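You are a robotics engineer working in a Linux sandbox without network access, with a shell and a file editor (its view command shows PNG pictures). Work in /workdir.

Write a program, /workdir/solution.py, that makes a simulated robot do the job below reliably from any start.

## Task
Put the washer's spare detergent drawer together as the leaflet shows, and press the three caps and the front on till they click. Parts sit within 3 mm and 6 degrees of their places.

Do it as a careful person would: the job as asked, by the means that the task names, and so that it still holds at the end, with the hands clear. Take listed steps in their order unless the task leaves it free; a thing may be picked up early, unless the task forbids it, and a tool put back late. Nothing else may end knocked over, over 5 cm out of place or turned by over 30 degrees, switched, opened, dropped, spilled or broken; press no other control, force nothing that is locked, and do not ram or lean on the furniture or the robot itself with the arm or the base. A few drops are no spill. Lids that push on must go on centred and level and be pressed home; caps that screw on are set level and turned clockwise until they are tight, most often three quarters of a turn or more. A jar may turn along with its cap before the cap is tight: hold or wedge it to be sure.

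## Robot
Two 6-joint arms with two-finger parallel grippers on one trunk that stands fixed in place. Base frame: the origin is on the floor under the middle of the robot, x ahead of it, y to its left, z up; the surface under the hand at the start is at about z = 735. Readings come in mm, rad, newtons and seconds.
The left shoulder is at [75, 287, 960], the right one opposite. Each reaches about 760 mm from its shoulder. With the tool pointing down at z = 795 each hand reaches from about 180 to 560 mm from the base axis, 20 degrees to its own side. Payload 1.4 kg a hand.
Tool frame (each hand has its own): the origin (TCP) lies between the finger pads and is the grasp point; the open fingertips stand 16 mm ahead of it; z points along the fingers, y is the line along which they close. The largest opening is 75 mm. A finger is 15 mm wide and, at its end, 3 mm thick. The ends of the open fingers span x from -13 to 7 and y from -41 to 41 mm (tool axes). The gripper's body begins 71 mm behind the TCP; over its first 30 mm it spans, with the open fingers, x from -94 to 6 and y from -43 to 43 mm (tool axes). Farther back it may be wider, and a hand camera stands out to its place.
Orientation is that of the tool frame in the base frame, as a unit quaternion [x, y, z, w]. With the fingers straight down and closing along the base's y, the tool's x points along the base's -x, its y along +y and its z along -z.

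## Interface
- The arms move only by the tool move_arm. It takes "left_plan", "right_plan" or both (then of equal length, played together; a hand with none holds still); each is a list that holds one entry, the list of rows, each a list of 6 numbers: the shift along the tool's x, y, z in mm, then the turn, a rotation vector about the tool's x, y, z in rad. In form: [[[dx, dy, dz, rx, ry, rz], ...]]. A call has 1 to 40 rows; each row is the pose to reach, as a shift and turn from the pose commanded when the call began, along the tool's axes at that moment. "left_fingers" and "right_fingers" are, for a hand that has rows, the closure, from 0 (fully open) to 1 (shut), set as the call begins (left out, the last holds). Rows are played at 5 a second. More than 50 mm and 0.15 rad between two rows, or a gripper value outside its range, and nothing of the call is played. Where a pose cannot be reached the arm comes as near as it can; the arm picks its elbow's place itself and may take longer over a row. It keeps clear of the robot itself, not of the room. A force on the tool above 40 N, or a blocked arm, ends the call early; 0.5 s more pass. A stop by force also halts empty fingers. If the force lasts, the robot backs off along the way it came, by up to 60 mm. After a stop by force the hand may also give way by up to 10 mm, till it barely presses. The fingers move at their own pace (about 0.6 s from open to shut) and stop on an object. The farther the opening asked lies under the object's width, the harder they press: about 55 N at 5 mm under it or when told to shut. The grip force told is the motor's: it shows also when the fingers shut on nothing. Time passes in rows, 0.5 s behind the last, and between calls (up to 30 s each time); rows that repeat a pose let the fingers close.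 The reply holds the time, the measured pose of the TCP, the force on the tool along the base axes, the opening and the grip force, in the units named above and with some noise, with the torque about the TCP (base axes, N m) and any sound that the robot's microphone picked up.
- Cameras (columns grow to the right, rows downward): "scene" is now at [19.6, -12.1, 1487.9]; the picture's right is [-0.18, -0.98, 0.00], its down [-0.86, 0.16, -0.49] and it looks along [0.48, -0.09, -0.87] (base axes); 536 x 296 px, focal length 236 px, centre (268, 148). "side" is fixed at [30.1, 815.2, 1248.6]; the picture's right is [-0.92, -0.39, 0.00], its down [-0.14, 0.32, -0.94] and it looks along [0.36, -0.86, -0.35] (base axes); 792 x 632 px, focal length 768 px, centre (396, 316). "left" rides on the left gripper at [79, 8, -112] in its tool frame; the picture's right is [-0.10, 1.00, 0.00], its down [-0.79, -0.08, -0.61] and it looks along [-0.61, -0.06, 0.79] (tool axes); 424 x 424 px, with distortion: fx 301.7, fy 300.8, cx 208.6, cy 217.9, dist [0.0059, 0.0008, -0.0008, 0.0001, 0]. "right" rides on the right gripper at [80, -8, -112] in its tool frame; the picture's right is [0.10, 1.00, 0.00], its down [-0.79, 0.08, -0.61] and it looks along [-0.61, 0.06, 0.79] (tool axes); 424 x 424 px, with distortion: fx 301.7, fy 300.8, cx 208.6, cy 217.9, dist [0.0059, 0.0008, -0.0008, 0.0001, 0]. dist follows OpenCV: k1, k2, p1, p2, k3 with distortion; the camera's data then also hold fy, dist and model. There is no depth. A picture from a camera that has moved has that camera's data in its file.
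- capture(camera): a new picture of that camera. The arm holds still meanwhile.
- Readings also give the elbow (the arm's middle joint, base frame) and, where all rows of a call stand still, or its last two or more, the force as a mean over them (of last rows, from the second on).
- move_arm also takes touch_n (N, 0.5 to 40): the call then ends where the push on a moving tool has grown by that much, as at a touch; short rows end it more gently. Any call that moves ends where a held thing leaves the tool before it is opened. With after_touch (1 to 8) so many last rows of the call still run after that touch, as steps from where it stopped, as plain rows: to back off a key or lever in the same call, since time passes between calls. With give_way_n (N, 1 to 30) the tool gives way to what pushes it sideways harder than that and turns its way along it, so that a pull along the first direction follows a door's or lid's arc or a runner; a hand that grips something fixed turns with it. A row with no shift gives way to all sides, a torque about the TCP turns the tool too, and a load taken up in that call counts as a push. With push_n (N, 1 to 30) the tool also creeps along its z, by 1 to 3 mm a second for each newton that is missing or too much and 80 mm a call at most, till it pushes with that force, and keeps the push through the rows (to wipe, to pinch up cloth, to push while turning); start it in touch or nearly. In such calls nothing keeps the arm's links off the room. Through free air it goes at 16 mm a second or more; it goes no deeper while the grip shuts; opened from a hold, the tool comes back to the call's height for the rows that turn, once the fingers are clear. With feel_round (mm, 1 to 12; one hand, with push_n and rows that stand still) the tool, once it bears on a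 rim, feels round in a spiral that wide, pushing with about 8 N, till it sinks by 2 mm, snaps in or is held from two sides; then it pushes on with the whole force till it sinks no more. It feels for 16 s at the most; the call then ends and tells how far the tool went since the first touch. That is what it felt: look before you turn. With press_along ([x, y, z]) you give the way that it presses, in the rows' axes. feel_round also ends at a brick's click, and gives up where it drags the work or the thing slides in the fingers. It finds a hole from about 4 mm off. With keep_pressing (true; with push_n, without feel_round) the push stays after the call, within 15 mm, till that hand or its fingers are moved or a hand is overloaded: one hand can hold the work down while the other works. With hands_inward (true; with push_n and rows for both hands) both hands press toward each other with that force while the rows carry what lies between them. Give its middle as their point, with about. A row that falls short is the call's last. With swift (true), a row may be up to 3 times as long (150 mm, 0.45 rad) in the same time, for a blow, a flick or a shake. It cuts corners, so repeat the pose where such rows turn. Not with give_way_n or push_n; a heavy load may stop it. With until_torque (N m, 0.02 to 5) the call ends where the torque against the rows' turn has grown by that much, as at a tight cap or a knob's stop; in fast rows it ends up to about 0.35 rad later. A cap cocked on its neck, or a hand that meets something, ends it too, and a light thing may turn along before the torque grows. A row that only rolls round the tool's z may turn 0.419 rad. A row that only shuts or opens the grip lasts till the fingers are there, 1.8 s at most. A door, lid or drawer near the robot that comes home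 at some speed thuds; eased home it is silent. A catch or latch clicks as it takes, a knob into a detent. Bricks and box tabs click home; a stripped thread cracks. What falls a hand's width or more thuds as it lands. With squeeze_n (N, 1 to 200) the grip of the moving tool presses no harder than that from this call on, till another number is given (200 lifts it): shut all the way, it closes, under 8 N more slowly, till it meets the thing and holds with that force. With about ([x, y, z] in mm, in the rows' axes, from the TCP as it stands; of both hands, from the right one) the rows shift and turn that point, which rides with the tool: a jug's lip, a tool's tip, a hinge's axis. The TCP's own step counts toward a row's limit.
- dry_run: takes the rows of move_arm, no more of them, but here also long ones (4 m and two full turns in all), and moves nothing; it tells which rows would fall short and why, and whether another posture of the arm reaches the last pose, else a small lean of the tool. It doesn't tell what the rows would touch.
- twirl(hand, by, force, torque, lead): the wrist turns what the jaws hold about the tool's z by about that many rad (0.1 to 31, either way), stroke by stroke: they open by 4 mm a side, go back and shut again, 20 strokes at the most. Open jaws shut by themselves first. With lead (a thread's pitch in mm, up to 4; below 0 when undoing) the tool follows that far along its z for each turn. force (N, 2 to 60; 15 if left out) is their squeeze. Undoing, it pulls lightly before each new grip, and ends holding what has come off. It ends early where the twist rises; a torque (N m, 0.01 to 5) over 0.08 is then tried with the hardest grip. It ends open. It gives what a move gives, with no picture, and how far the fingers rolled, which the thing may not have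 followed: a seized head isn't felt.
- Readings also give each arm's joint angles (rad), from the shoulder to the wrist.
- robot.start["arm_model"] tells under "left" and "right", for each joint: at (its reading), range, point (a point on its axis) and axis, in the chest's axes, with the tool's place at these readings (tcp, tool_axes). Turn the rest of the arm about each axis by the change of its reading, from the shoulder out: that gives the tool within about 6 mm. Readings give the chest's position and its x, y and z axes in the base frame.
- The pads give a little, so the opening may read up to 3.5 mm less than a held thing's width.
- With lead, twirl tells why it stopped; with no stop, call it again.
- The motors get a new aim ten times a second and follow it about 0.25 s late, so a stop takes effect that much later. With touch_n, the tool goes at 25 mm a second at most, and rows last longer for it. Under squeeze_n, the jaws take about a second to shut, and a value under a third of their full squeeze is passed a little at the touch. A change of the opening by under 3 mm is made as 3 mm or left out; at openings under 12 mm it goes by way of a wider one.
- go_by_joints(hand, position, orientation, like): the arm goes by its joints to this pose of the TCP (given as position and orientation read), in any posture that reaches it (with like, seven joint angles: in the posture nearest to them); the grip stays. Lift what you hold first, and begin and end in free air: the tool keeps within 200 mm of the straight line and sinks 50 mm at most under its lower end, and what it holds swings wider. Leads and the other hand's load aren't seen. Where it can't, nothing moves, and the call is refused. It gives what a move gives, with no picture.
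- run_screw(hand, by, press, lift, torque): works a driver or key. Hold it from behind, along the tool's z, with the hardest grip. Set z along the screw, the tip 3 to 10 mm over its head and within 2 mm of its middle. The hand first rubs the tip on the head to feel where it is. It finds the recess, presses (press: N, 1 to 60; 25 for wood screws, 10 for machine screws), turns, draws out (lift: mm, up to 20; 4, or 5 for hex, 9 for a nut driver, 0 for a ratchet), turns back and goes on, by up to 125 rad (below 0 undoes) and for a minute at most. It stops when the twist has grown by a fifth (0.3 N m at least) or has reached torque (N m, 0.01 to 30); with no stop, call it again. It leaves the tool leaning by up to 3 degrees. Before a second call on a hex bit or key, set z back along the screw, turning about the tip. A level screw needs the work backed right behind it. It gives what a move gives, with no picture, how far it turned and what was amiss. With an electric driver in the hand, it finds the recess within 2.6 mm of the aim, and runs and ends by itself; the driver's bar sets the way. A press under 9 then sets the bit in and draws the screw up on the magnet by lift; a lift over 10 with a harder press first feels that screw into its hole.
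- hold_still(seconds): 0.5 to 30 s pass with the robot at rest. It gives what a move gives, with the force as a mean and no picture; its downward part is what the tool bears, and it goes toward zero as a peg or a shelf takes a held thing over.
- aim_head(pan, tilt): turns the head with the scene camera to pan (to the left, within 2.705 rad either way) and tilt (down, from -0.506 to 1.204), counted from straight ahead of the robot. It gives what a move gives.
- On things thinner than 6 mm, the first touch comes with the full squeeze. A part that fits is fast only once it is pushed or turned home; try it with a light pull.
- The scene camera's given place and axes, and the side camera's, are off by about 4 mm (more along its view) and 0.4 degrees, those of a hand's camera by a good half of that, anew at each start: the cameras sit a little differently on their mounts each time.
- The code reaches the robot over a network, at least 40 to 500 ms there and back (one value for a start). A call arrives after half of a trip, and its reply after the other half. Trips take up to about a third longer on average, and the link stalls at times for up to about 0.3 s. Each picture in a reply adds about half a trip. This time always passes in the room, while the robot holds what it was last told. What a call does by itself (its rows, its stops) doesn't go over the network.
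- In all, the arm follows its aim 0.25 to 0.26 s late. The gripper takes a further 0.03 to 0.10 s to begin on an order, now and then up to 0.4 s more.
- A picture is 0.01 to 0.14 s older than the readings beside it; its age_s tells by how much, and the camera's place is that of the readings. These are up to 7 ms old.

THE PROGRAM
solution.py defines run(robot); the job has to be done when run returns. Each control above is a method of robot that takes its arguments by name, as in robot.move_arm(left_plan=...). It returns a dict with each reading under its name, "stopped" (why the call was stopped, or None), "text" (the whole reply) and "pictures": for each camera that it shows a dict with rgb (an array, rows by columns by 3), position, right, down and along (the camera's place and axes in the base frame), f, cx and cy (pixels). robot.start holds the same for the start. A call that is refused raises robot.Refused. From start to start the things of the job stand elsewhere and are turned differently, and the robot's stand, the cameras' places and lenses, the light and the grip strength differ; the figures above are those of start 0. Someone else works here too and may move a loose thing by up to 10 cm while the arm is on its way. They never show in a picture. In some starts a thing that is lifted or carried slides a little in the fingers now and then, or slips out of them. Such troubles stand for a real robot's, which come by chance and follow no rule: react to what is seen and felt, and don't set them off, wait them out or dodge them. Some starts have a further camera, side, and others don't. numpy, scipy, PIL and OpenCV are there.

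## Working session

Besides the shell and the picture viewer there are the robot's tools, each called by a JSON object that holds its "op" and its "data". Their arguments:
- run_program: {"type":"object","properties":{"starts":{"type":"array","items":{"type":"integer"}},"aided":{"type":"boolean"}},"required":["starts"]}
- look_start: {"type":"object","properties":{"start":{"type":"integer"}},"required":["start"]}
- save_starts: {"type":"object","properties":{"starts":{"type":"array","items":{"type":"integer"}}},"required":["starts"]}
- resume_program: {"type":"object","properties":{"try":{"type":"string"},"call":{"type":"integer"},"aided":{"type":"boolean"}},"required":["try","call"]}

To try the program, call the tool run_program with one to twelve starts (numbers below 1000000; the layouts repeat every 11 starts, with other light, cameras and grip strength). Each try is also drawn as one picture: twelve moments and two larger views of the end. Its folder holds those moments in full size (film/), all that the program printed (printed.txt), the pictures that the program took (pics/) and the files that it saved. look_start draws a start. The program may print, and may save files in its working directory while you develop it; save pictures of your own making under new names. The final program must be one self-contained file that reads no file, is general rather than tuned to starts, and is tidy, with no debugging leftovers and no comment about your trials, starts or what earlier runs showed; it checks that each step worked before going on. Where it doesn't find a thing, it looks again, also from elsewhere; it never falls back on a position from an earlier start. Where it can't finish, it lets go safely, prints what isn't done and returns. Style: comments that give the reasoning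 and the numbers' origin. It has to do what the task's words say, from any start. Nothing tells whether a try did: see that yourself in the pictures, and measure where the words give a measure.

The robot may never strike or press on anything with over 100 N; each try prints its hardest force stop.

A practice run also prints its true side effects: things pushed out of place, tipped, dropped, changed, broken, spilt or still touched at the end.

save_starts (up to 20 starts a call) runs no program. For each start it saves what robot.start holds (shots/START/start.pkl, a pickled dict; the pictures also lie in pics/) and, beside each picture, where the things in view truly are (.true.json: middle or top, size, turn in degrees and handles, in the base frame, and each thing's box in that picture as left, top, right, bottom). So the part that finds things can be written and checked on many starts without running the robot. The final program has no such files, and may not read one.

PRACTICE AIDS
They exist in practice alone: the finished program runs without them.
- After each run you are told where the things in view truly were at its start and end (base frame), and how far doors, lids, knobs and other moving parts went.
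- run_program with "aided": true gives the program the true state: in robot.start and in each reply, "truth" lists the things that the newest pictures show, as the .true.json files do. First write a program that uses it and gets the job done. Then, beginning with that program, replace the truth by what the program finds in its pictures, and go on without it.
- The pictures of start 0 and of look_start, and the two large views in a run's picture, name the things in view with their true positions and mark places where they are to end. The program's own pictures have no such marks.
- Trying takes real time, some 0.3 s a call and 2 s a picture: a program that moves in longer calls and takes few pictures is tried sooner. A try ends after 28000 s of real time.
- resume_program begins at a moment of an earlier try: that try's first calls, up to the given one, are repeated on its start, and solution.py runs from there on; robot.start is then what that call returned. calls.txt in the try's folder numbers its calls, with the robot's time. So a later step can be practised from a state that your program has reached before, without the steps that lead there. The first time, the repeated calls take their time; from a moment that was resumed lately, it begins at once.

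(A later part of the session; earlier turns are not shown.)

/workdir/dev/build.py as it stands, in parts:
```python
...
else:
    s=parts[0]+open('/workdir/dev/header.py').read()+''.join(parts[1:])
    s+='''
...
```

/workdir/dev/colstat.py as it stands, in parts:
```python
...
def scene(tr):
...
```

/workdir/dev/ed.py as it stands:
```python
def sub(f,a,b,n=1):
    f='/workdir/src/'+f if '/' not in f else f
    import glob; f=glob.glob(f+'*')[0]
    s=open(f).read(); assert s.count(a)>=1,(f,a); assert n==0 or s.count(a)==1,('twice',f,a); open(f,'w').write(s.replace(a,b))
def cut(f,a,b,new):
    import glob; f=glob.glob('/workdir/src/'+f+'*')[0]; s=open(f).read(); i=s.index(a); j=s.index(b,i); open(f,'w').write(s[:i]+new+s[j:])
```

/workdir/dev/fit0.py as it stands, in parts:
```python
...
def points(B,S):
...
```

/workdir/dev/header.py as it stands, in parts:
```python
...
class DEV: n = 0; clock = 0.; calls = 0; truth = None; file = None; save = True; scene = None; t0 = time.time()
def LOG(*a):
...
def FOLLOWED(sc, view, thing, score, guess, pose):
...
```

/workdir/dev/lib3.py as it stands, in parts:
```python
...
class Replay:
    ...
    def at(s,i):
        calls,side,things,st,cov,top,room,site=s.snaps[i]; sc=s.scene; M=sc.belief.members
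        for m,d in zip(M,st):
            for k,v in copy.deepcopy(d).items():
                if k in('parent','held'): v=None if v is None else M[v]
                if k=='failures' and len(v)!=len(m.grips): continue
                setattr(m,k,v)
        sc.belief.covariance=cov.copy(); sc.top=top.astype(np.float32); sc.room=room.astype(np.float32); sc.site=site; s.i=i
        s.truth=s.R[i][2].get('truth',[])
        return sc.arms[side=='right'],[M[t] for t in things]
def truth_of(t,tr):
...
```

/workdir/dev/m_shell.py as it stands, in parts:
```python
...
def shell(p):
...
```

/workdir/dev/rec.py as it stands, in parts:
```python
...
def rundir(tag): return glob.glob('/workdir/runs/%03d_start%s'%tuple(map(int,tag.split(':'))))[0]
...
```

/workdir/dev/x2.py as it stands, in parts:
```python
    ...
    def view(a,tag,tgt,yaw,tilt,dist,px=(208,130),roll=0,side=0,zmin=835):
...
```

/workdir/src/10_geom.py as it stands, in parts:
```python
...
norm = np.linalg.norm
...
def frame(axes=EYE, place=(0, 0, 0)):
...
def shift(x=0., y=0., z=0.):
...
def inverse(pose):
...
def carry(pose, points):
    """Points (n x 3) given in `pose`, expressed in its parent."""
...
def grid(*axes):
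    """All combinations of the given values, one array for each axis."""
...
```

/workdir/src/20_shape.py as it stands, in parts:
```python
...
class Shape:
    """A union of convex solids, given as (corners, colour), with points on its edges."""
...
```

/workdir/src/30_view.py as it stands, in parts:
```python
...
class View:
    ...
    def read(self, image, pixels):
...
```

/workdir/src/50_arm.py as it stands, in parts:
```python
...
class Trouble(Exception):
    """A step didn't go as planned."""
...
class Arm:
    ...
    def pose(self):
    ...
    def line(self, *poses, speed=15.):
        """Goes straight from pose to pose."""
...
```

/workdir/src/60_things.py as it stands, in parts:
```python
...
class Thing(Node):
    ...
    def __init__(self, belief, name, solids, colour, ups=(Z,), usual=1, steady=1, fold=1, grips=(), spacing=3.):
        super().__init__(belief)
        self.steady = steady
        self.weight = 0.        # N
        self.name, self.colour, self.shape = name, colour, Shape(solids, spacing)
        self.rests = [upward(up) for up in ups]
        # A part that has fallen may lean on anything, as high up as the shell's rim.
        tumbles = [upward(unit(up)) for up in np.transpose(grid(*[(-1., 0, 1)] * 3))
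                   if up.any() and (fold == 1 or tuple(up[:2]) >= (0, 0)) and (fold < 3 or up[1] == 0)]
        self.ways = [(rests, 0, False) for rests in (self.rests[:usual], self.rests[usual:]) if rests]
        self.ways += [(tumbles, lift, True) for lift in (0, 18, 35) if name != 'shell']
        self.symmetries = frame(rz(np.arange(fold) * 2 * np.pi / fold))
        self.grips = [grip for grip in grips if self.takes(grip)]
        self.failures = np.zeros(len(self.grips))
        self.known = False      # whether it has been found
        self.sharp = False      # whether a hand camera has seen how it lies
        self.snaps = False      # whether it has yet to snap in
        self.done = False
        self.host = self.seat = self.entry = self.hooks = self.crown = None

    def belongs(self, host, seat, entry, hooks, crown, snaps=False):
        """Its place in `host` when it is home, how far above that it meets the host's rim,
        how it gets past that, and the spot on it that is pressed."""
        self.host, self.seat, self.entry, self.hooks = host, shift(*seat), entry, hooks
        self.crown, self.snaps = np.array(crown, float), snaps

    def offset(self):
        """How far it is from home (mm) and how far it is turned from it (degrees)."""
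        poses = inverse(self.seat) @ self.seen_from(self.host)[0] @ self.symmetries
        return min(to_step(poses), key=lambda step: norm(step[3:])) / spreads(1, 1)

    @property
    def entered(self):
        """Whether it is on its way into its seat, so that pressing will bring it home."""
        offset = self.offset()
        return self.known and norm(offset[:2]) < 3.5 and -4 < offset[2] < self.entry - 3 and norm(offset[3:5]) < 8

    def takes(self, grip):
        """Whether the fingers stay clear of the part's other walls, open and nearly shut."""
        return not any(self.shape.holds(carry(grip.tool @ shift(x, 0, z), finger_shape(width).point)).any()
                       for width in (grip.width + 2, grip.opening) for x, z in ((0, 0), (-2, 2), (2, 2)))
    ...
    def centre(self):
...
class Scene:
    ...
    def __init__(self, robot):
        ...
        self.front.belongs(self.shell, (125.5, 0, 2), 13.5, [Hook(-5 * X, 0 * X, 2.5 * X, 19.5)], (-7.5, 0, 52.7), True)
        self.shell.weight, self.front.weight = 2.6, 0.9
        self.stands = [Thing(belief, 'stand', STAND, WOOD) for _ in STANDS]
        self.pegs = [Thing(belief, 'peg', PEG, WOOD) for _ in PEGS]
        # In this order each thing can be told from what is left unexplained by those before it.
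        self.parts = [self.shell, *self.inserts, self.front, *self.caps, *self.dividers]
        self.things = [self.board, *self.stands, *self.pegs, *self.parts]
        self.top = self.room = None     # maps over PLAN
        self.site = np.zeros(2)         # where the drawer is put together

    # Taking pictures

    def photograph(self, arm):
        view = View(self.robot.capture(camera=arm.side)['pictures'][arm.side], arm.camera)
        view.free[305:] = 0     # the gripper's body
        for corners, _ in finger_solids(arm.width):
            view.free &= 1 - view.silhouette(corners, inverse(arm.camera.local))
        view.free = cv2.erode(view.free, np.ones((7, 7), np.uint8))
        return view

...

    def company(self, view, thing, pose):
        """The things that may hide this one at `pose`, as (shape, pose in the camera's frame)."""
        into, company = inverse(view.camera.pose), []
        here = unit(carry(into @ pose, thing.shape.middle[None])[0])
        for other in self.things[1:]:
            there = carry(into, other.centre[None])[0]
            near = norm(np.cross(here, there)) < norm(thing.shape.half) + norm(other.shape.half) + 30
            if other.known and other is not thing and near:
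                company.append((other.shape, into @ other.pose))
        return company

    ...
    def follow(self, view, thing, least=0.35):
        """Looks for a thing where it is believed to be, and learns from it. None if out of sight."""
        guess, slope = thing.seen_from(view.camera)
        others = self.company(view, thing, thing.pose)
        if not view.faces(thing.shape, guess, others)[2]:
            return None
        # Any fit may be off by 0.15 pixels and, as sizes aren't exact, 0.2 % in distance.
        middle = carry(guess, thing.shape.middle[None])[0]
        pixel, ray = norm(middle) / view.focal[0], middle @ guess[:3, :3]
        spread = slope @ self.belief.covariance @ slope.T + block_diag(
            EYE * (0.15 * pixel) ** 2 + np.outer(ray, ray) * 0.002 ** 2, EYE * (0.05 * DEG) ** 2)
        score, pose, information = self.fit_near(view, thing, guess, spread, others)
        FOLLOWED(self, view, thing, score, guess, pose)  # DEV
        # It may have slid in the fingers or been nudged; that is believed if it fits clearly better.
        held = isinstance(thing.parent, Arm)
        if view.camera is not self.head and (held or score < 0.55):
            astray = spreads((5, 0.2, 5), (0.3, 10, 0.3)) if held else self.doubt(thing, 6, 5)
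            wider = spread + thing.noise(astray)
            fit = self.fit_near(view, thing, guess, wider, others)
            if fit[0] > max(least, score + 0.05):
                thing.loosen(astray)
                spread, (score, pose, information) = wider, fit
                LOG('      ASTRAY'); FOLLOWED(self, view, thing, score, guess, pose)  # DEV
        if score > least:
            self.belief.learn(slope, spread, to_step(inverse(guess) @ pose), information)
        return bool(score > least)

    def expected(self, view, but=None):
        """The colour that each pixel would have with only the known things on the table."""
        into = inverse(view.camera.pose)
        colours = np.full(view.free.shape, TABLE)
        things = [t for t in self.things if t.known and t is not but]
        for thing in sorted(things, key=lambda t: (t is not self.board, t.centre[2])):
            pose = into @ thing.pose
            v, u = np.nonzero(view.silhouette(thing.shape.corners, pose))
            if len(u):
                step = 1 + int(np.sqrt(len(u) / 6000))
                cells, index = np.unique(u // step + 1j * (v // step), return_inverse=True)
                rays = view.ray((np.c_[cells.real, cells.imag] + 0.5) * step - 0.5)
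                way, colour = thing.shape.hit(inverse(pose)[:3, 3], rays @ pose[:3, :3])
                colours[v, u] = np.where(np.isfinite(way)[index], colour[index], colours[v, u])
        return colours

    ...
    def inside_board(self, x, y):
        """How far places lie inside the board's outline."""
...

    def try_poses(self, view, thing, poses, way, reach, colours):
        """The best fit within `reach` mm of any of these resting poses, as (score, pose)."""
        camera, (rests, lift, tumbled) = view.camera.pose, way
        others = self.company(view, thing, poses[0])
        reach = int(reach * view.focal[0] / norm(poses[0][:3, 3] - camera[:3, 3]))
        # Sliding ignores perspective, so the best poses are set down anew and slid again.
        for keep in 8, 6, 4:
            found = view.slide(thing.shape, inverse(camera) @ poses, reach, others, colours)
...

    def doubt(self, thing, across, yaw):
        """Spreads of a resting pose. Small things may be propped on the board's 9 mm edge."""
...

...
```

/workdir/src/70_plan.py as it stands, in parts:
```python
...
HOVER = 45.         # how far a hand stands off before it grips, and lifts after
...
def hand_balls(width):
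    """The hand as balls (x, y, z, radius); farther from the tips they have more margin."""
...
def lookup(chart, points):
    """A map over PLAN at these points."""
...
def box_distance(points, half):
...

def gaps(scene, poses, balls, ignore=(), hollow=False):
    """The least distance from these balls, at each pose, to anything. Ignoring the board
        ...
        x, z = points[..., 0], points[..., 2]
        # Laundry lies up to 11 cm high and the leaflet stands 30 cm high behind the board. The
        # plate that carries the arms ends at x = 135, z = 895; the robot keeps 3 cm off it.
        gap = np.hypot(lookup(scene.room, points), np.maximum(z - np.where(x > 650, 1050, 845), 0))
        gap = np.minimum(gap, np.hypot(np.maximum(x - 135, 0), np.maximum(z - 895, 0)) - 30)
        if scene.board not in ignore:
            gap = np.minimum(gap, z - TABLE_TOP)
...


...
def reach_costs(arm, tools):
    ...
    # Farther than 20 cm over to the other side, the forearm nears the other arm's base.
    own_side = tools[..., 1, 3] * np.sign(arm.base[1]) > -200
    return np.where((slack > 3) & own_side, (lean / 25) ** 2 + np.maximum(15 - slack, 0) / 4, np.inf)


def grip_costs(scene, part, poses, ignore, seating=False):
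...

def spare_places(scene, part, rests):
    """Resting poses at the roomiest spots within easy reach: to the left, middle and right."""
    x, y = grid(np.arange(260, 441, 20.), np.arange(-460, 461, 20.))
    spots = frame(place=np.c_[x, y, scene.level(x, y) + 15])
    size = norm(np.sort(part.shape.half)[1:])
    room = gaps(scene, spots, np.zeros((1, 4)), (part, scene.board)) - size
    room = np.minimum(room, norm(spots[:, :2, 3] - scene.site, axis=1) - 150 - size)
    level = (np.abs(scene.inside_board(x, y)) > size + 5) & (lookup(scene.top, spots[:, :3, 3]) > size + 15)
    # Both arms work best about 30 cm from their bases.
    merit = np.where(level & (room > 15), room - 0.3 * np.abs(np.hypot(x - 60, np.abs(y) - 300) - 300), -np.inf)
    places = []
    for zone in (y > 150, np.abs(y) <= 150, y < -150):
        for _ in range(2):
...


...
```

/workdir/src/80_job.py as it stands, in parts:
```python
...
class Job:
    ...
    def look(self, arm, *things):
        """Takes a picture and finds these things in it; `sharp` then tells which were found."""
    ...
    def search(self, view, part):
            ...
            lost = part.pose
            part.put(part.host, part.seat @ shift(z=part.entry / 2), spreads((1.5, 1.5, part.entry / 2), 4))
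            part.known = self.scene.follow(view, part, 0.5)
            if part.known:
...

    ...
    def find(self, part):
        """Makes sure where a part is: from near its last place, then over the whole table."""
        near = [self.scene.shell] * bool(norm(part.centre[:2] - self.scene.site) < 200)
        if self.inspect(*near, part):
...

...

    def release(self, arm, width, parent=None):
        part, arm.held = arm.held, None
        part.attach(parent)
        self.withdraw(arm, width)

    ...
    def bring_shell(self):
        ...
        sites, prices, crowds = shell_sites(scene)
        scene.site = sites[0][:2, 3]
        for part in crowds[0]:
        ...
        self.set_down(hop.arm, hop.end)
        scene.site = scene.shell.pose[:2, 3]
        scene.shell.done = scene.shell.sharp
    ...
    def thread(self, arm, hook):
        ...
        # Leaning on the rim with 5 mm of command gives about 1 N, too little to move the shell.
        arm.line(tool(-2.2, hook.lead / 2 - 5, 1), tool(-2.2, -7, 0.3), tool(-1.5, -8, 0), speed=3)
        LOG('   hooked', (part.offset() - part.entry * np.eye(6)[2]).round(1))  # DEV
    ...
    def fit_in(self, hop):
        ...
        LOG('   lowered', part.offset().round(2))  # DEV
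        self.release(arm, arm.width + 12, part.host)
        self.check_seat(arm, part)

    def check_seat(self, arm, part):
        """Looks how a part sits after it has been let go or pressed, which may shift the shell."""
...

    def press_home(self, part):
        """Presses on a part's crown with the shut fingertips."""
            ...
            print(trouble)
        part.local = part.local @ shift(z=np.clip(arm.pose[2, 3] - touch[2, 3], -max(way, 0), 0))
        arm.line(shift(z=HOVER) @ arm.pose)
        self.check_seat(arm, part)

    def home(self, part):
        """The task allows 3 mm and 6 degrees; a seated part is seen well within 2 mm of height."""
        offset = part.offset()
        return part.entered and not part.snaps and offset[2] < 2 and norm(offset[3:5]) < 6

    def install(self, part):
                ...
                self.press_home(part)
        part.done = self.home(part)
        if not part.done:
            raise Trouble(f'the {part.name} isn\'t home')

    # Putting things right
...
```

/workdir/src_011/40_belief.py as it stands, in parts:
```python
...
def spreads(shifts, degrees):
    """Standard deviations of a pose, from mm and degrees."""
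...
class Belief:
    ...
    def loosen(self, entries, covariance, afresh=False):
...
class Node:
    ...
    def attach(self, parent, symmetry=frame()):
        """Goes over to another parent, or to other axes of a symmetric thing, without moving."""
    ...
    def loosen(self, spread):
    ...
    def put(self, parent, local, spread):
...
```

```bash
cd /workdir/dev; python3 - <<'EOF'
from ed import *
# body gap
sub('70','''        # Laundry lies up to 11 cm high and the leaflet stands 30 cm high behind the board. The
        # plate that carries the arms ends at x = 135, z = 895; the robot keeps 3 cm off it.
        gap = np.hypot(lookup(scene.room, points), np.maximum(z - np.where(x > 650, 1050, 845), 0))
        gap = np.minimum(gap, np.hypot(np.maximum(x - 135, 0), np.maximum(z - 895, 0)) - 30)
''','''        # Laundry lies up to 11 cm high and the leaflet stands 30 cm high behind the board.
        gap = np.hypot(lookup(scene.room, points), np.maximum(z - np.where(x > 650, 1050, 845), 0))
        gap = np.minimum(gap, trunk_distance(points))
''')
sub('70','''def gaps(scene''','''def trunk_distance(points):
    """The plate that carries the arms ends at x = 135, z = 895; the robot keeps 3 cm off it."""
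    return norm(np.maximum(points[..., ::2] - (135, 895), 0), axis=-1) - 30


def gaps(scene''')
sub('70','''    own_side = tools[..., 1, 3] * np.sign(arm.base[1]) > -200
    return np.where((slack > 3) & own_side,''','''    own_side = tools[..., 1, 3] * np.sign(arm.base[1]) > -200
    bulk = hand_balls(0)[:16]
    clear = (trunk_distance(carry(tools @ shift(z=-HOVER), bulk[:, :3])) > bulk[:, 3]).all(-1)
    return np.where((slack > 3) & own_side & clear,''')
cut('70','def spare_places','    places = []','''def spare_places(scene, part, rests):
    """Resting poses at the roomiest spots within easy reach: to the left, middle and right."""
    x, y = grid(np.arange(260, 501, 20.), np.arange(-460, 461, 20.))
    spots = frame(place=np.c_[x, y, scene.level(x, y) + 15])
    size = norm(np.sort(part.shape.half)[1:])
    room = gaps(scene, spots, np.zeros((1, 4)), (part, scene.board))
    if part is not scene.shell:
        room = np.minimum(room, box_distance(carry(inverse(scene.site), spots[:, :3, 3]), (150, 75, 99)))
    level = (np.abs(scene.inside_board(x, y)) > size + 5) & (lookup(scene.top, spots[:, :3, 3]) > size + 15)
    # Both arms work best about 30 cm from their bases.
    merit = np.where(level & (room > size + 15), room - 0.3 * np.abs(np.hypot(x - 60, np.abs(y) - 300) - 300), -np.inf)
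''')
sub('70','for zone in (y > 150, np.abs(y) <= 150, y < -150):','for zone in (y > 100, np.abs(y) <= 100, y < -100):')
sub('60','self.site = np.zeros(2)         #','self.site = frame()             #')
sub('80','norm(part.centre[:2] - self.scene.site) < 200','norm(part.centre - self.scene.shell.centre) < 200')
sub('80','scene.site = sites[0][:2, 3]','scene.site = sites[0]')
sub('80','scene.site = scene.shell.pose[:2, 3]','scene.site = scene.shell.pose')
# compound figure
sub('60','''        self.name, self.colour, self.shape = name, colour, Shape(solids, spacing)
''','''        self.name, self.colour, self.solids = name, colour, solids
        self.shape = self.figure = Shape(solids, spacing)       # its figure takes in the parts that sit in it
''')
s=open('/workdir/src/60_things.py').read()
i=s.index('    def company(self'); j=s.index('    def expected(self')
body=s[i:j].replace('thing.shape','thing.figure')
body=body.replace("if other.known and other is not thing and near:","if other.known and other is not thing and near and not (other.done and thing is self.shell):")
s=s[:i]+body+s[j:]
i=s.index('    def try_poses('); j=s.index('    def doubt(')
s=s[:i]+s[i:j].replace('thing.shape','thing.figure')+s[j:]
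s=s.replace('''    # Taking pictures
''','''    def take_stock(self):
        """Fits of the shell go astray by a wall's thickness once parts hide it, so those that are
        home become part of its figure."""
        solids = [(carry(part.in_shell, corners), colour) for part in self.parts[1:] if part.done
                  for corners, colour in part.solids]
        self.shell.figure = Shape(self.shell.solids + solids, 4)

    # Taking pictures
''')
s=s.replace('''        self.crown, self.snaps = np.array(crown, float), snaps
''','''        self.crown, self.snaps = np.array(crown, float), snaps
        self.in_shell = host.in_shell @ self.seat
''').replace('''        self.host = self.seat = self.entry = self.hooks = self.crown = None
''','''        self.host = self.seat = self.entry = self.hooks = self.crown = None
        self.in_shell = frame()
''').replace('''    @property
    def entered(self):''','''    def sit(self, height, doubt):
        """Takes it to be in its seat, about this high; the seat's play is all that it can be off."""
        self.put(self.host, self.seat @ shift(z=height), spreads((0.5, 0.5, doubt), 0.6))

    @property
    def entered(self):''')
s=s.replace("if view.camera is not self.head and (held or score < 0.55):","if view.camera is not self.head and (held or score < 0.55) and not (thing.done and thing.host):")
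open('/workdir/src/60_things.py','w').write(s)
sub('80','''            part.put(part.host, part.seat @ shift(z=part.entry / 2), spreads((1.5, 1.5, part.entry / 2), 4))
''','''            part.sit(part.entry / 2, part.entry / 2)
''')
cut('80','    def check_seat','    def press_home','''    def check_seat(self, arm, part, height):
        """Looks how a part sits that was let go or pressed at this height; that may shift the shell."""
        part.snaps &= not arm.snapped
        part.sit(max(height, 0), 2)
        self.scene.shell.loosen(spreads((3, 3, 0), (0, 0, 1)))
        if not self.look(arm, self.scene.shell, part.host, part):
            self.find(part)
        LOG('   rests', part.offset().round(2), part.snaps)  # DEV

''')
sub('80','''        self.release(arm, arm.width + 12, part.host)
        self.check_seat(arm, part)''','''        height = part.offset()[2]
        self.release(arm, arm.width + 12)
        self.check_seat(arm, part, height)''')
sub('80','''    def release(self, arm, width, parent=None):
        part, arm.held = arm.held, None
        part.attach(parent)''','''    def release(self, arm, width):
        part, arm.held = arm.held, None
        part.attach(None)''')
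sub('80','''        part.local = part.local @ shift(z=np.clip(arm.pose[2, 3] - touch[2, 3], -max(way, 0), 0))
        arm.line(shift(z=HOVER) @ arm.pose)
        self.check_seat(arm, part)''','''        height = 0 if arm.snapped else way + min(arm.pose[2, 3] - touch[2, 3], 0)
        arm.line(shift(z=HOVER) @ arm.pose)
        self.check_seat(arm, part, height)''')
sub('80','''        part.done = self.home(part)
        if not part.done:
            raise Trouble(f'the {part.name} isn\\'t home')
''','''        if not self.home(part):
            raise Trouble(f'the {part.name} isn\\'t home')
        part.done = True
        part.sit(0, 0.3)
        self.scene.take_stock()
''')
sub('80','''        """The task allows 3 mm and 6 degrees; a seated part is seen well within 2 mm of height."""
        offset = part.offset()
        return part.entered and not part.snaps and offset[2] < 2 and norm(offset[3:5]) < 6''','''        """The task allows 3 mm and 6 degrees; a seated part is seen well within 2 mm of height."""
        offset = part.offset()
        return part.entered and not part.snaps and offset[2] < 2.5 and norm(offset[3:5]) < 6''')
sub('80','''        arm.line(tool(-2.2, hook.lead / 2 - 5, 1), tool(-2.2, -7, 0.3), tool(-1.5, -8, 0), speed=3)''',
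'''        snug = -5 / norm(hook.clear)
        arm.line(tool(snug, hook.lead / 2 - 5, 1), tool(snug, -7, 0.3), tool(snug / 2, -8, 0), speed=3)''')
for f in ('/workdir/dev/header.py','/workdir/dev/lib3.py'):
    s=open(f).read()
    if 'lib3' in f: s=s.replace("sc.site=site; s.i=i","sc.site=site if np.ndim(site)==2 else sc.shell.pose; s.i=i\n        k=[p.done for p in sc.parts]\n        if k!=getattr(s,'k',None): sc.take_stock(); s.k=k")
    open(f,'w').write(s)
EOF
cat > t10.py <<'EOF'
from lib3 import *
# replays the seat checks with the new code
import re
for st in map(int,sys.argv[1].split(',')):
    rp=Replay('12:%d'%st); sc=rp.scene
    for l in open(rundir('12:%d'%st)+'/log.txt'):
        if 'rests' not in l: continue
        i=int(l.split()[0])
        if i not in rp.snaps: continue
        arm,things=rp.at(i); t=things[-1]
        for p in sc.parts[1:]:
            if p.done: p.sit(0,.3)
        h=t.offset()[2]; t.sit(max(h,0),2); sc.shell.loosen(spreads((3,3,0),(0,0,1))); t0=time.time()
        out=[]; FOLLOWED=lambda sc,v,th,score,g,p: out.append('%.2f'%score)
        rp.job.look(arm,*things); tr=truth_of(t,rp.truth)
        print(st,i,t.name,'prior %.1f'%h,t.offset().round(1),'true z',tr and tr['centre'][2],' '.join(out),'%.1fs'%(time.time()-t0))
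EOF
export OMP_NUM_THREADS=1; python3 t10.py 0,7,4 | head -48
```

```text
0 70 first divider prior 0.4 [-0.7 -0.  -0.2 -0.1 -1.2 -0.1] true z 767.0  0.3s
0 100 second divider prior -0.2 [-0.1 -0.  -0.8 -0.1 -0.2 -0.2] true z 767.0  0.3s
0 128 yellow insert prior 23.6 [ 1.6 -0.2 23.  -0.   0.5  0.5] true z 786.0  0.6s
0 156 yellow insert prior 2.2 [-0.4  0.4 -0.1  0.2  0.2  0.1] true z 762.0  0.6s
0 182 green insert prior 24.2 [ 0.3 -0.7 23.8  0.9 -0.1 -0.1] true z 787.0  0.6s
0 209 green insert prior 2.6 [ 0.1  0.1 -0.6 -0.   0.6 -0. ] true z 762.0  0.6s
0 254 blue insert prior 23.6 [ 0.  -0.2 24.1 -0.2 -0.1  1. ] true z 787.0  0.5s
0 285 blue insert prior 1.6 [-0.2  0.2 -0.1  0.2 -0.2  0.1] true z 762.0  0.5s
0 311 blue cap prior -0.5 [-0.1  0.4  0.8  0.4 -0.3  0. ] true z 779.0  0.6s
0 329 blue cap prior 0.8 [0.3 0.2 0.7 0.6 0.4 0. ] true z 778.0  0.6s
0 359 yellow cap prior 3.0 [-0.5  0.1  1.8 -0.5 -0.4  0. ] true z 779.0  0.7s
0 373 yellow cap prior 1.5 [-0.3  0.1  1.1 -0.4 -0.2  0. ] true z 778.0  0.6s
0 416 green cap prior 2.8 [ 0.1 -0.2  1.  -0.1  0.7  0. ] true z 779.0  0.7s
0 434 green cap prior 1.4 [-0.2  0.1  0.9 -0.1 -0.4  0.1] true z 778.0  0.6s
0 449 green cap prior 1.6 [-0.2 -0.2  1.2 -0.2 -0.6  0. ] true z 778.0  0.6s
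0 465 green cap prior 0.0 [-0.   0.1  0.4 -0.5  0.1  0. ] true z 778.0  0.8s
7 65 second divider prior 0.2 [ 0.4  0.2  0.5 -0.2  0.1  0.2] true z 767.0  0.4s
7 94 first divider prior -0.3 [-0.5  0.1  0.4 -0.1 -0.5 -0.9] true z 767.0  0.4s
7 120 yellow insert prior 23.5 [ 0.5 -0.4 24.   0.2  0.4 -0.2] true z 787.0  0.6s
7 148 yellow insert prior 1.7 [-0.1 -0.6 -1.   0.   0.2 -0.2] true z 762.0  0.4s
7 195 green insert prior 23.7 [ 0.2  0.4 23.7 -0.2  0.3 -0.8] true z 786.0  0.8s
7 221 green insert prior 1.4 [-0.   0.2 -0.   0.4  0.2 -0.5] true z 762.0  0.7s
7 267 blue insert prior 24.5 [ 0.2  0.4 21.7 -0.2 -0.6 -0.5] true z 784.0  0.4s
7 298 blue insert prior 4.4 [-0.5  1.5  1.8  0.4  0.2 -0.2] true z 762.0  0.7s
4 75 first divider prior 0.2 [-0.7 -0.1 -0.2  0.1 -0.6 -0. ] true z 767.0  0.3s
4 108 second divider prior 0.6 [ 0.1  0.4 -0.4 -0.3 -0.  -0.2] true z 767.0  0.3s
4 139 green insert prior 24.6 [ 0.4 -0.3 24.4  0.7  0.3 -0.2] true z 787.0  0.5s
4 171 green insert prior 1.5 [ 0.  -0.8 -0.8  0.1  0.2  0.2] true z 762.0  0.3s
4 196 yellow insert prior 22.9 [-0.6 -0.4 24.1 -0.1  0.5  0.6] true z 787.0  0.7s
4 224 yellow insert prior 1.8 [-0.4 -0.3 -0.   0.1  0.1  0.6] true z 762.0  0.9s
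4 272 blue insert prior 24.1 [-0.2 -0.4 23.2  0.   0.6 -0.1] true z 786.0  0.7s
4 298 blue insert prior 1.8 [-0.2 -0.6 -0.6  0.1  0.  -0.1] true z 762.0  0.7s
4 328 blue cap prior 9.0 [ 0.7 -0.2  5.5 -0.   0.6  0. ] true z 779.0  1.1s
4 358 yellow cap prior 2.2 [-0.3 -0.3  2.7 -0.5 -0.3  0. ] true z 779.0  1.2s
4 376 yellow cap prior 1.3 [-0.4 -0.1  1.4 -0.4 -0.5 -0. ] true z 778.0  1.2s
4 391 yellow cap prior 1.2 [-0.4 -0.2  1.3 -0.5 -0.4 -0. ] true z 778.0  1.2s
4 456 green cap prior 2.5 [-0.4  0.   2.3  0.  -0.3  0. ] true z 779.0  1.2s
4 473 green cap prior 0.9 [-0.3 -0.4  1.3 -0.6 -0.7 -0. ] true z 778.0  1.1s
4 487 green cap prior 2.1 [-0.4 -0.   1.   0.  -0.5  0.1] true z 778.0  1.2s
4 503 green cap prior 1.5 [-0.5 -0.2  1.4 -0.6 -0.2 -0. ] true z 778.0  1.3s
4 519 green cap prior 1.8 [-0.5 -0.2  1.6 -0.7 -0.2 -0. ] true z 778.0  1.3s
4 549 yellow cap prior 5.2 [ 0.6  0.2  3.4 -0.7  0.1 -0. ] true z 778.0  5.1s
4 571 yellow cap prior 3.1 [ 0.5  0.   3.  -0.6 -0.1 -0. ] true z 778.0  5.0s
4 598 blue cap prior 1.0 [0.2 0.4 2.  0.4 0.3 0. ] true z 779.0  1.2s
4 616 blue cap prior 1.2 [ 0.2 -0.1  1.4  0.   0.3  0. ] true z 778.0  1.2s
4 632 blue cap prior 1.5 [ 0.3 -0.1  1.5 -0.1  0.2 -0. ] true z 778.0  1.2s
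4 656 yellow cap prior 2.8 [ 0.4  0.   2.4 -0.6 -0.  -0. ] true z 778.0  1.2s
4 716 green cap prior 0.0 [ 0.2 -1.6  1.6 -5.4 -3.4  1.6] true z 780.0  3.2s
```

```bash
cd /workdir && export OMP_NUM_THREADS=1 && python3 dev/build.py && wc -l src/* solution.py && cat src/80_job*
```

```text
1934 lines
   100 src/10_geom.py
    78 src/20_shape.py
    46 src/25_parts.py
   207 src/30_view.py
    88 src/40_belief.py
   297 src/50_arm.py
   422 src/60_things.py
   221 src/70_plan.py
   415 src/80_job.py
  1934 solution.py
  3808 total


# ----------------------------------------------------------------- the job

SQUEEZE = 35        # N; keeps a part straight when its edge meets a rim, and spares thin plastic
STRONGEST = 38      # N; push fits need up to 25, the joints' friction takes the rest
SLIGHT = spreads((0.5, 0.05, 0.5), (0.1, 1, 0.1))       # how a held part creeps between two looks


class Job:
    def __init__(self, robot):
        self.scene = Scene(robot)
        self.arms = self.scene.arms

    # Moving about

    def park(self, arm):
        if np.abs(arm.q - arm.parking).max() > 5 * DEG:
            arm.move(route(self.scene, arm, arm.parking, arm.width))

    def travel(self, arm, goal, width=None):
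        """Only one arm at a time is over the table, so the two can't meet."""
        for other in self.arms:
            if other is not arm:
                self.park(other)
        arm.move(route(self.scene, arm, goal, max(width or 0, arm.width)), width)

    def approach(self, arm, tool, within=1.5):
        """A straight move, repeated once for what friction left of it."""
        arm.line(tool)
        if norm(arm.pose[:3, 3] - tool[:3, 3]) > within:
            arm.line(tool)
        LOG('   approach', (to_step(inverse(tool) @ arm.pose) / spreads(1, 1)).round(1))  # DEV

    def lower(self, arm, tool):
        """Goes straight down to `tool`, or till something bears the hand. No step asks for more
        than 7 mm, which press with about 4 N."""
        while (height := arm.pose[2, 3] - tool[2, 3]) > 2:
            arm.line(shift(z=max(height - 7, 0)) @ tool, speed=4)
            LOG('   lower', round(height, 1), (arm.pose[:3, 3] - tool[:3, 3]).round(1))  # DEV
            if arm.pose[2, 3] - tool[2, 3] > height - 2:
                break

    # Looking

    def look(self, arm, *things):
        """Takes a picture and finds these things in it; `sharp` then tells which were found."""
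        scene, view = self.scene, self.scene.photograph(arm)
        SNAP(scene, arm, things)  # DEV
        for thing in dict.fromkeys(things):
            if thing is arm.held:
                thing.loosen(SLIGHT)
            # The head camera can't tell how a small thing lies, so that is searched for anew.
            sure = thing.known and (thing.sharp or thing.parent or thing is scene.shell)
            seen = sure and scene.follow(view, thing)
            if seen is not None and not seen and thing.parent is None:
                seen = self.search(view, thing)
            thing.sharp = bool(seen)
        SEEN(scene, view)  # DEV
        return things[-1].sharp

    def search(self, view, part):
        """Seeks a part up to 13 cm from where it was; one lost over its seat may have fallen in."""
        if not part.known and part.host and part.host.done and norm(part.offset()[:2]) < 30:
            lost = part.pose
            part.sit(part.entry / 2, part.entry / 2)
            part.known = self.scene.follow(view, part, 0.5)
            if part.known:
                return True
            part.put(None, lost, spreads(30, 30))
        return self.scene.hunt(view, part, part.ways, 0.35, 130)

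    def inspect(self, *things, arms=None, distance=110, tries=3):
        """Looks at things from above, and again from other sides if the last one doesn't show."""
        tried = []
        for _ in range(tries):
            ways = [(cost + norm(q - arm.q) / 2 + 10 * sum(norm(q - old) < 1 for old in tried), arm, q)
                    for cost, arm, q in vantages(self.scene, things[-1].centre, distance + things[-1].shape.half[2])
                    if arm in (arms or self.arms)]
            if not ways:
                break
            _, arm, q = min(ways, key=lambda way: way[0])
            tried.append(q)
            self.travel(arm, q, FULL_WIDTH)
            if self.look(arm, *things):
                return True
        return False

    def review(self):
        """Checks with the head camera that nothing has been moved, and finds what has."""
        scene = self.scene
        for arm in self.arms:
            self.park(arm)
        view = scene.overview()
        for part in scene.parts:
            if part.parent is None and not (part.known and scene.follow(view, part, 0.2) is not False):
                part.sharp = False
                part.known = scene.hunt(view, part, part.ways[:2], 0.25) or part.known
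        scene.map_obstacles(view)
        SEEN(scene, view)  # DEV

    def find(self, part):
        """Makes sure where a part is: from near its last place, then over the whole table."""
        near = [self.scene.shell] * bool(norm(part.centre - self.scene.shell.centre) < 200)
        if self.inspect(*near, part):
            return
        part.attach(None)
        part.known = False
        self.review()
        if not self.inspect(*near, part):
            raise Trouble(f'the {part.name} is not to be seen')

    def begin(self):
        scene = self.scene
        for arm in self.arms:
            arm.move([HIGH + (arm.q[0], 0, 0, 0, 0, 0)], FULL_WIDTH)
            scene.calibrate(arm)
            arm.move([arm.parking])
        view = scene.overview()
        scene.survey(view)
        SEEN(scene, view)  # DEV
        for arm in self.arms:
            self.inspect(scene.shell, arms=[arm], distance=150)

    # Picking and placing

    def pick(self, part, aim):
        """Takes a part with the grip that `aim()` plans for it, and lifts it."""
        if not part.sharp:
            hop = aim()
            if not (np.isfinite(hop.cost) and self.inspect(part, arms=[hop.arm], tries=1)):
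                self.find(part)
        for attempt in range(6):
            hop = aim()
            if not np.isfinite(hop.cost):
                raise Blocked(part)
            arm, grip = hop.arm, hop.grip
            hover = part.pose @ hop.symmetry @ grip.tool @ shift(z=-HOVER)
            LOG('  hop', part.name, arm.side, round(hop.cost, 1), grip.width, 'lean', round(np.arccos(-hover[2, 2]) / DEG), 'last', hop.last, hop.end[:3, 3].round())  # DEV
            if attempt and norm(to_step(inverse(hover) @ arm.pose) / spreads(20, 12)) < 1:
                arm.move([arm.solve(hover @ shift(z=HOVER - 26))], grip.opening, 15)
                before = part.centre
                if self.look(arm, part) and norm(part.centre - before) < 6:
                    break
            else:
                self.travel(arm, arm.solve(hover), grip.opening)
                self.look(arm, part)
            if not part.sharp:
                self.find(part)
        else:
            raise Trouble(f'the {part.name} doesn\'t keep still')
        part.attach(part.parent, hop.symmetry)
        self.approach(arm, part.pose @ grip.tool)
        arm.relax(0, squeeze_n=SQUEEZE)
        LOG('   gripped', arm.width, grip.width)  # DEV
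        arm.held_width = grip.width
        if not arm.holding or arm.width > grip.width + 2:
            part.failures[hop.number] += 1
            part.sharp = False
            self.withdraw(arm, grip.opening)
            raise Trouble(f'the {part.name} isn\'t rightly between the fingers')
        # The fingers centre the part and square it up; it keeps its place between them.
        part.attach(arm)
        offset = to_step(part.local @ grip.tool) * (1, 0, 1, 0, 1, 0)
        part.put(arm, to_pose(offset) @ inverse(grip.tool), spreads((1.2, 0.3, 1.2), (0.5, 2, 0.5)))
        arm.held = part
        arm.line(shift(z=HOVER) @ arm.pose)
        if not self.look(arm, part):
            part.failures[hop.number] += 1
            raise Trouble(f'the {part.name} doesn\'t lie in the fingers as it should')
        return hop

    def withdraw(self, arm, width):
        arm.relax(min(width, FULL_WIDTH))
        arm.line(arm.pose @ shift(z=-HOVER))

    def release(self, arm, width):
        part, arm.held = arm.held, None
        part.attach(None)
        self.withdraw(arm, width)

    def set_down(self, arm, pose):
        part = arm.held
        self.travel(arm, arm.solve(shift(z=HOVER) @ pose @ inverse(part.local)))
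        self.look(arm, part)
        arm.line(shift(z=8) @ pose @ inverse(part.local))
        self.look(arm, part)
        self.lower(arm, shift(z=-18) @ pose @ inverse(part.local))
        LOG('   set down', (to_step(inverse(pose) @ part.pose) / spreads(1, 1)).round(1))  # DEV
        self.release(arm, arm.width + 20)
        part.put(None, self.scene.settled(part, part.pose), spreads((3, 3, 0.4), (0.3, 0.3, 3)))
        self.look(arm, part)

    def convey(self, part, aim):
        """Hop by hop till the last one, which is returned with the part in the hand."""
        for _ in range(6):
            hop = self.pick(part, aim)
            if hop.last:
                return hop
            self.set_down(hop.arm, hop.end)
        raise Trouble(f'the {part.name} won\'t come nearer')

    def set_aside(self, part):
        scene = self.scene
        rests = [max(part.rests[:part.steady], key=lambda rest: rest[2] @ part.pose[2, :3])]
        hop = self.convey(part, lambda: plan(scene, part, spare_places(scene, part, rests)))
        self.set_down(hop.arm, hop.end)

    def make_way(self, part):
        """Moves the nearest loose part that keeps the fingers from this one."""
        scene = self.scene
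        loose = [p for p in scene.parts if p.parent is None and p.known and not p.done and p is not part]
        for other in sorted(loose, key=lambda p: norm(p.centre - part.centre)):
            if np.isfinite(grip_costs(scene, part, part.pose[None], (part, other))[0]).any():
                return self.set_aside(other)

    def bring_shell(self):
        scene = self.scene
        sites, prices, crowds = shell_sites(scene)
        scene.site = sites[0]
        for part in crowds[0]:
            self.set_aside(part)
        free = [set(crowd) <= set(crowds[0]) for crowd in crowds]
        hop = self.convey(scene.shell, lambda: plan(scene, scene.shell, sites[free], prices[free] - prices[0]))
        self.set_down(hop.arm, hop.end)
        scene.site = scene.shell.pose
        scene.shell.done = scene.shell.sharp

    # Fitting

    def seat_plan(self, part):
        return plan(self.scene, part, (part.host.pose @ part.seat)[None], host=part.host)

    def seat_tool(self, part, hook, aside, z, tip):
        """The tool's pose that holds a part z above its entry, with these shares of the hook's
        offset and tip."""
        tipped = frame(turn(tip * hook.tip), hook.corner + aside * hook.clear + (part.entry + z) * Z)
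        return part.host.pose @ part.seat @ tipped @ frame(place=-hook.corner) @ inverse(part.local)

    def watch(self, arm):
        """Looks at the held part and at its seat, if need be again from 8 cm higher."""
        part = arm.held
        for _ in range(2):
            if self.look(arm, self.scene.shell, part.host, part) and part.host.sharp:
                return
            arm.line(shift(z=80) @ arm.pose)
        raise Trouble(f'the {part.name} or its seat is not to be seen')

    def thread(self, arm, hook):
        """Tries to get the held part past the rim of its seat; tells whether it went in."""
        part = arm.held
        tool = partial(self.seat_tool, part, hook)
        self.travel(arm, arm.solve(tool(1, hook.lead + 25, 1)))
        self.watch(arm)
        for _ in range(3):
            corner = carry(part.local, hook.corner[None])[0]
            arm.settle(tool(1, hook.lead + 6, 1), corner, 1)
            self.watch(arm)
            miss = carry(arm.pose, corner[None])[0] - carry(tool(1, hook.lead + 6, 1), corner[None])[0]
            LOG('   miss', miss.round(2), hook.corner.round())  # DEV
            if norm(miss[:2]) < 1.5:
                break
        arm.descend(miss[2] + 9 + hook.lead / 2)
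        LOG('   dipped', (to_step(inverse(tool(0, 0, 1) @ part.local @ frame(place=hook.corner)) @ part.pose @ frame(place=hook.corner)) / spreads(1, 1)).round(1))  # DEV
        # Leaning on the rim with 5 mm of command gives about 1 N, too little to move the shell.
        snug = -5 / norm(hook.clear)
        arm.line(tool(snug, hook.lead / 2 - 5, 1), tool(snug, -7, 0.3), tool(snug / 2, -8, 0), speed=3)
        LOG('   hooked', (part.offset() - part.entry * np.eye(6)[2]).round(1))  # DEV
        for wiggle in False, True:
            if wiggle:
                share = np.linspace(0, 1, 19)[1:]
                spiral = (rz(share * 6 * np.pi) @ X) * (2 + 6 * share[:, None])
                arm.line(*frame(place=spiral) @ tool(0, part.offset()[2] - part.entry - 4, 0), speed=3)
                LOG('   wiggled', (part.offset() - part.entry * np.eye(6)[2]).round(1))  # DEV
            self.lower(arm, tool(0, -14, 0))
            LOG('   went', (part.offset() - part.entry * np.eye(6)[2]).round(1))  # DEV
            # A divider may still sit on the ribs, 3.4 mm under the rim.
            if part.offset()[2] < part.entry - 6.5:
                return True
        part.loosen(2 * SLIGHT)
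        arm.line(shift(z=hook.lead + 20) @ arm.pose)
        return False

    def fit_in(self, hop):
        """Puts the held part into its seat, as far as it goes by itself."""
        arm, part = hop.arm, hop.arm.held
        seat = part.host.pose @ part.seat
        part.attach(arm, min(part.symmetries, key=lambda turned: norm(hop.end @ turned - seat)))
        arm.snapped = False

        def cost(hook):
            """A corner on the camera's side is seen best."""
            return reach_costs(arm, self.seat_tool(part, hook, 0, 0, 1)) - unit(hook.corner) @ part.local[0, :3]

        ranked = sorted(part.hooks, key=cost)
        if not any(self.thread(arm, hook) for hook in (ranked[:3] * 6)[:6]):
            raise Trouble(f'the {part.name} won\'t go in')
        # The fingers on an insert end 2 mm lower than the shell's rim will be.
        self.lower(arm, self.seat_tool(part, ranked[0], 0, (4 if part in self.scene.inserts else -5) - part.entry, 0))
        LOG('   lowered', part.offset().round(2))  # DEV
        height = part.offset()[2]
        self.release(arm, arm.width + 12)
        self.check_seat(arm, part, height)

    def check_seat(self, arm, part, height):
        """Looks how a part sits that was let go or pressed at this height; that may shift the shell."""
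        part.snaps &= not arm.snapped
        part.sit(max(height, 0), 2)
        self.scene.shell.loosen(spreads((3, 3, 0), (0, 0, 1)))
        if not self.look(arm, self.scene.shell, part.host, part):
            self.find(part)
        LOG('   rests', part.offset().round(2), part.snaps)  # DEV

    def press_home(self, part):
        """Presses on a part's crown with the shut fingertips."""
        def crown():
            return carry(part.pose, part.crown[None])[0]

        ways = vantages(self.scene, crown(), FINGER[0, 0] + 25, 0, (0,))
        if not ways:
            raise Trouble(f'the {part.name} can\'t be reached from above')
        # The tips are 12 mm wide along the tool's x; that goes across a divider's thin edge.
        _, arm, q = min(ways, key=lambda way: way[0] + norm(way[2] - way[1].q) + 10 * (
            part in self.scene.dividers) * abs(way[1].forward(way[2])[:3, 0] @ part.pose[:3, 1]))
        self.travel(arm, q, 0)
        for _ in range(2):
            if not self.look(arm, self.scene.shell, part.host, part):
                raise Trouble(f'the {part.name} is not to be seen')
            touch = frame(arm.true_pose(q)[:3, :3], crown() + Z * FINGER[0, 0])
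            arm.settle(shift(z=4) @ touch, Z * FINGER[0, 0], 1.2)
        arm.descend(arm.pose[2, 3] - touch[2, 3] + 3)
        way = part.offset()[2]
        arm.snapped = False
        try:
            arm.press(touch, np.inf if part.snaps else way - 1.5, STRONGEST)
        except Trouble as trouble:      # a hard landing halts the arm; the look tells what came of it
            print(trouble)
        height = 0 if arm.snapped else way + min(arm.pose[2, 3] - touch[2, 3], 0)
        arm.line(shift(z=HOVER) @ arm.pose)
        self.check_seat(arm, part, height)

    def home(self, part):
        """The task allows 3 mm and 6 degrees; a seated part is seen well within 2 mm of height."""
        offset = part.offset()
        return part.entered and not part.snaps and offset[2] < 2.5 and norm(offset[3:5]) < 6

    def install(self, part):
        LOG('PART', part.name)  # DEV
        if not part.entered:
            self.fit_in(self.convey(part, lambda: self.seat_plan(part)))
        for _ in range(2):
            if part.entered and not self.home(part):
                self.press_home(part)
        if not self.home(part):
            raise Trouble(f'the {part.name} isn\'t home')
        part.done = True
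        part.sit(0, 0.3)
        self.scene.take_stock()

    # Putting things right

    def recover(self):
        """Frees the hands: a part that is still held is set down on a free place."""
        for arm in self.arms:
            part = arm.held
            if part and arm.holding:
                try:
                    arm.line(shift(z=HOVER) @ arm.pose)
                    self.set_down(arm, resting_place(self.scene, arm))
                except Trouble as trouble:
                    print(trouble)
            if arm.held:
                self.release(arm, arm.width + 12)
                part.known = part.sharp = False
                self.find(part)

    def work(self):
        scene = self.scene
        self.begin()
        for step in [scene.shell], scene.dividers, scene.inserts, scene.caps, [scene.front]:
            setbacks = dict.fromkeys(step, 0)
            while left := [part for part in step if not part.done and setbacks[part] < 5]:
                part = left[0]
                try:
                    self.recover()
                    self.review()
                    if part is scene.shell:
                        self.bring_shell()
                    else:
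                        part = min(left, key=lambda p: (setbacks[p], not p.entered, self.seat_plan(p).cost))
                        self.install(part)
                except Blocked as blocked:
                    LOG('BLOCKED', blocked)  # DEV
                    try:
                        self.make_way(blocked.part)
                    except Trouble as trouble:
                        print(trouble)
                except Trouble as trouble:
                    print(trouble)
                    LOG('TROUBLE', trouble)  # DEV
                setbacks[part] += 1
            if not all(part.done for part in step):
                break
        try:
            self.recover()
        except Trouble as trouble:
            print(trouble)
        for arm in self.arms:
            self.park(arm)
        missing = [part.name for part in scene.parts if not part.done]
        print('Not done: ' + ', '.join(missing) if missing else 'The drawer is put together.')


def run(robot):
    Job(robot).work()
```

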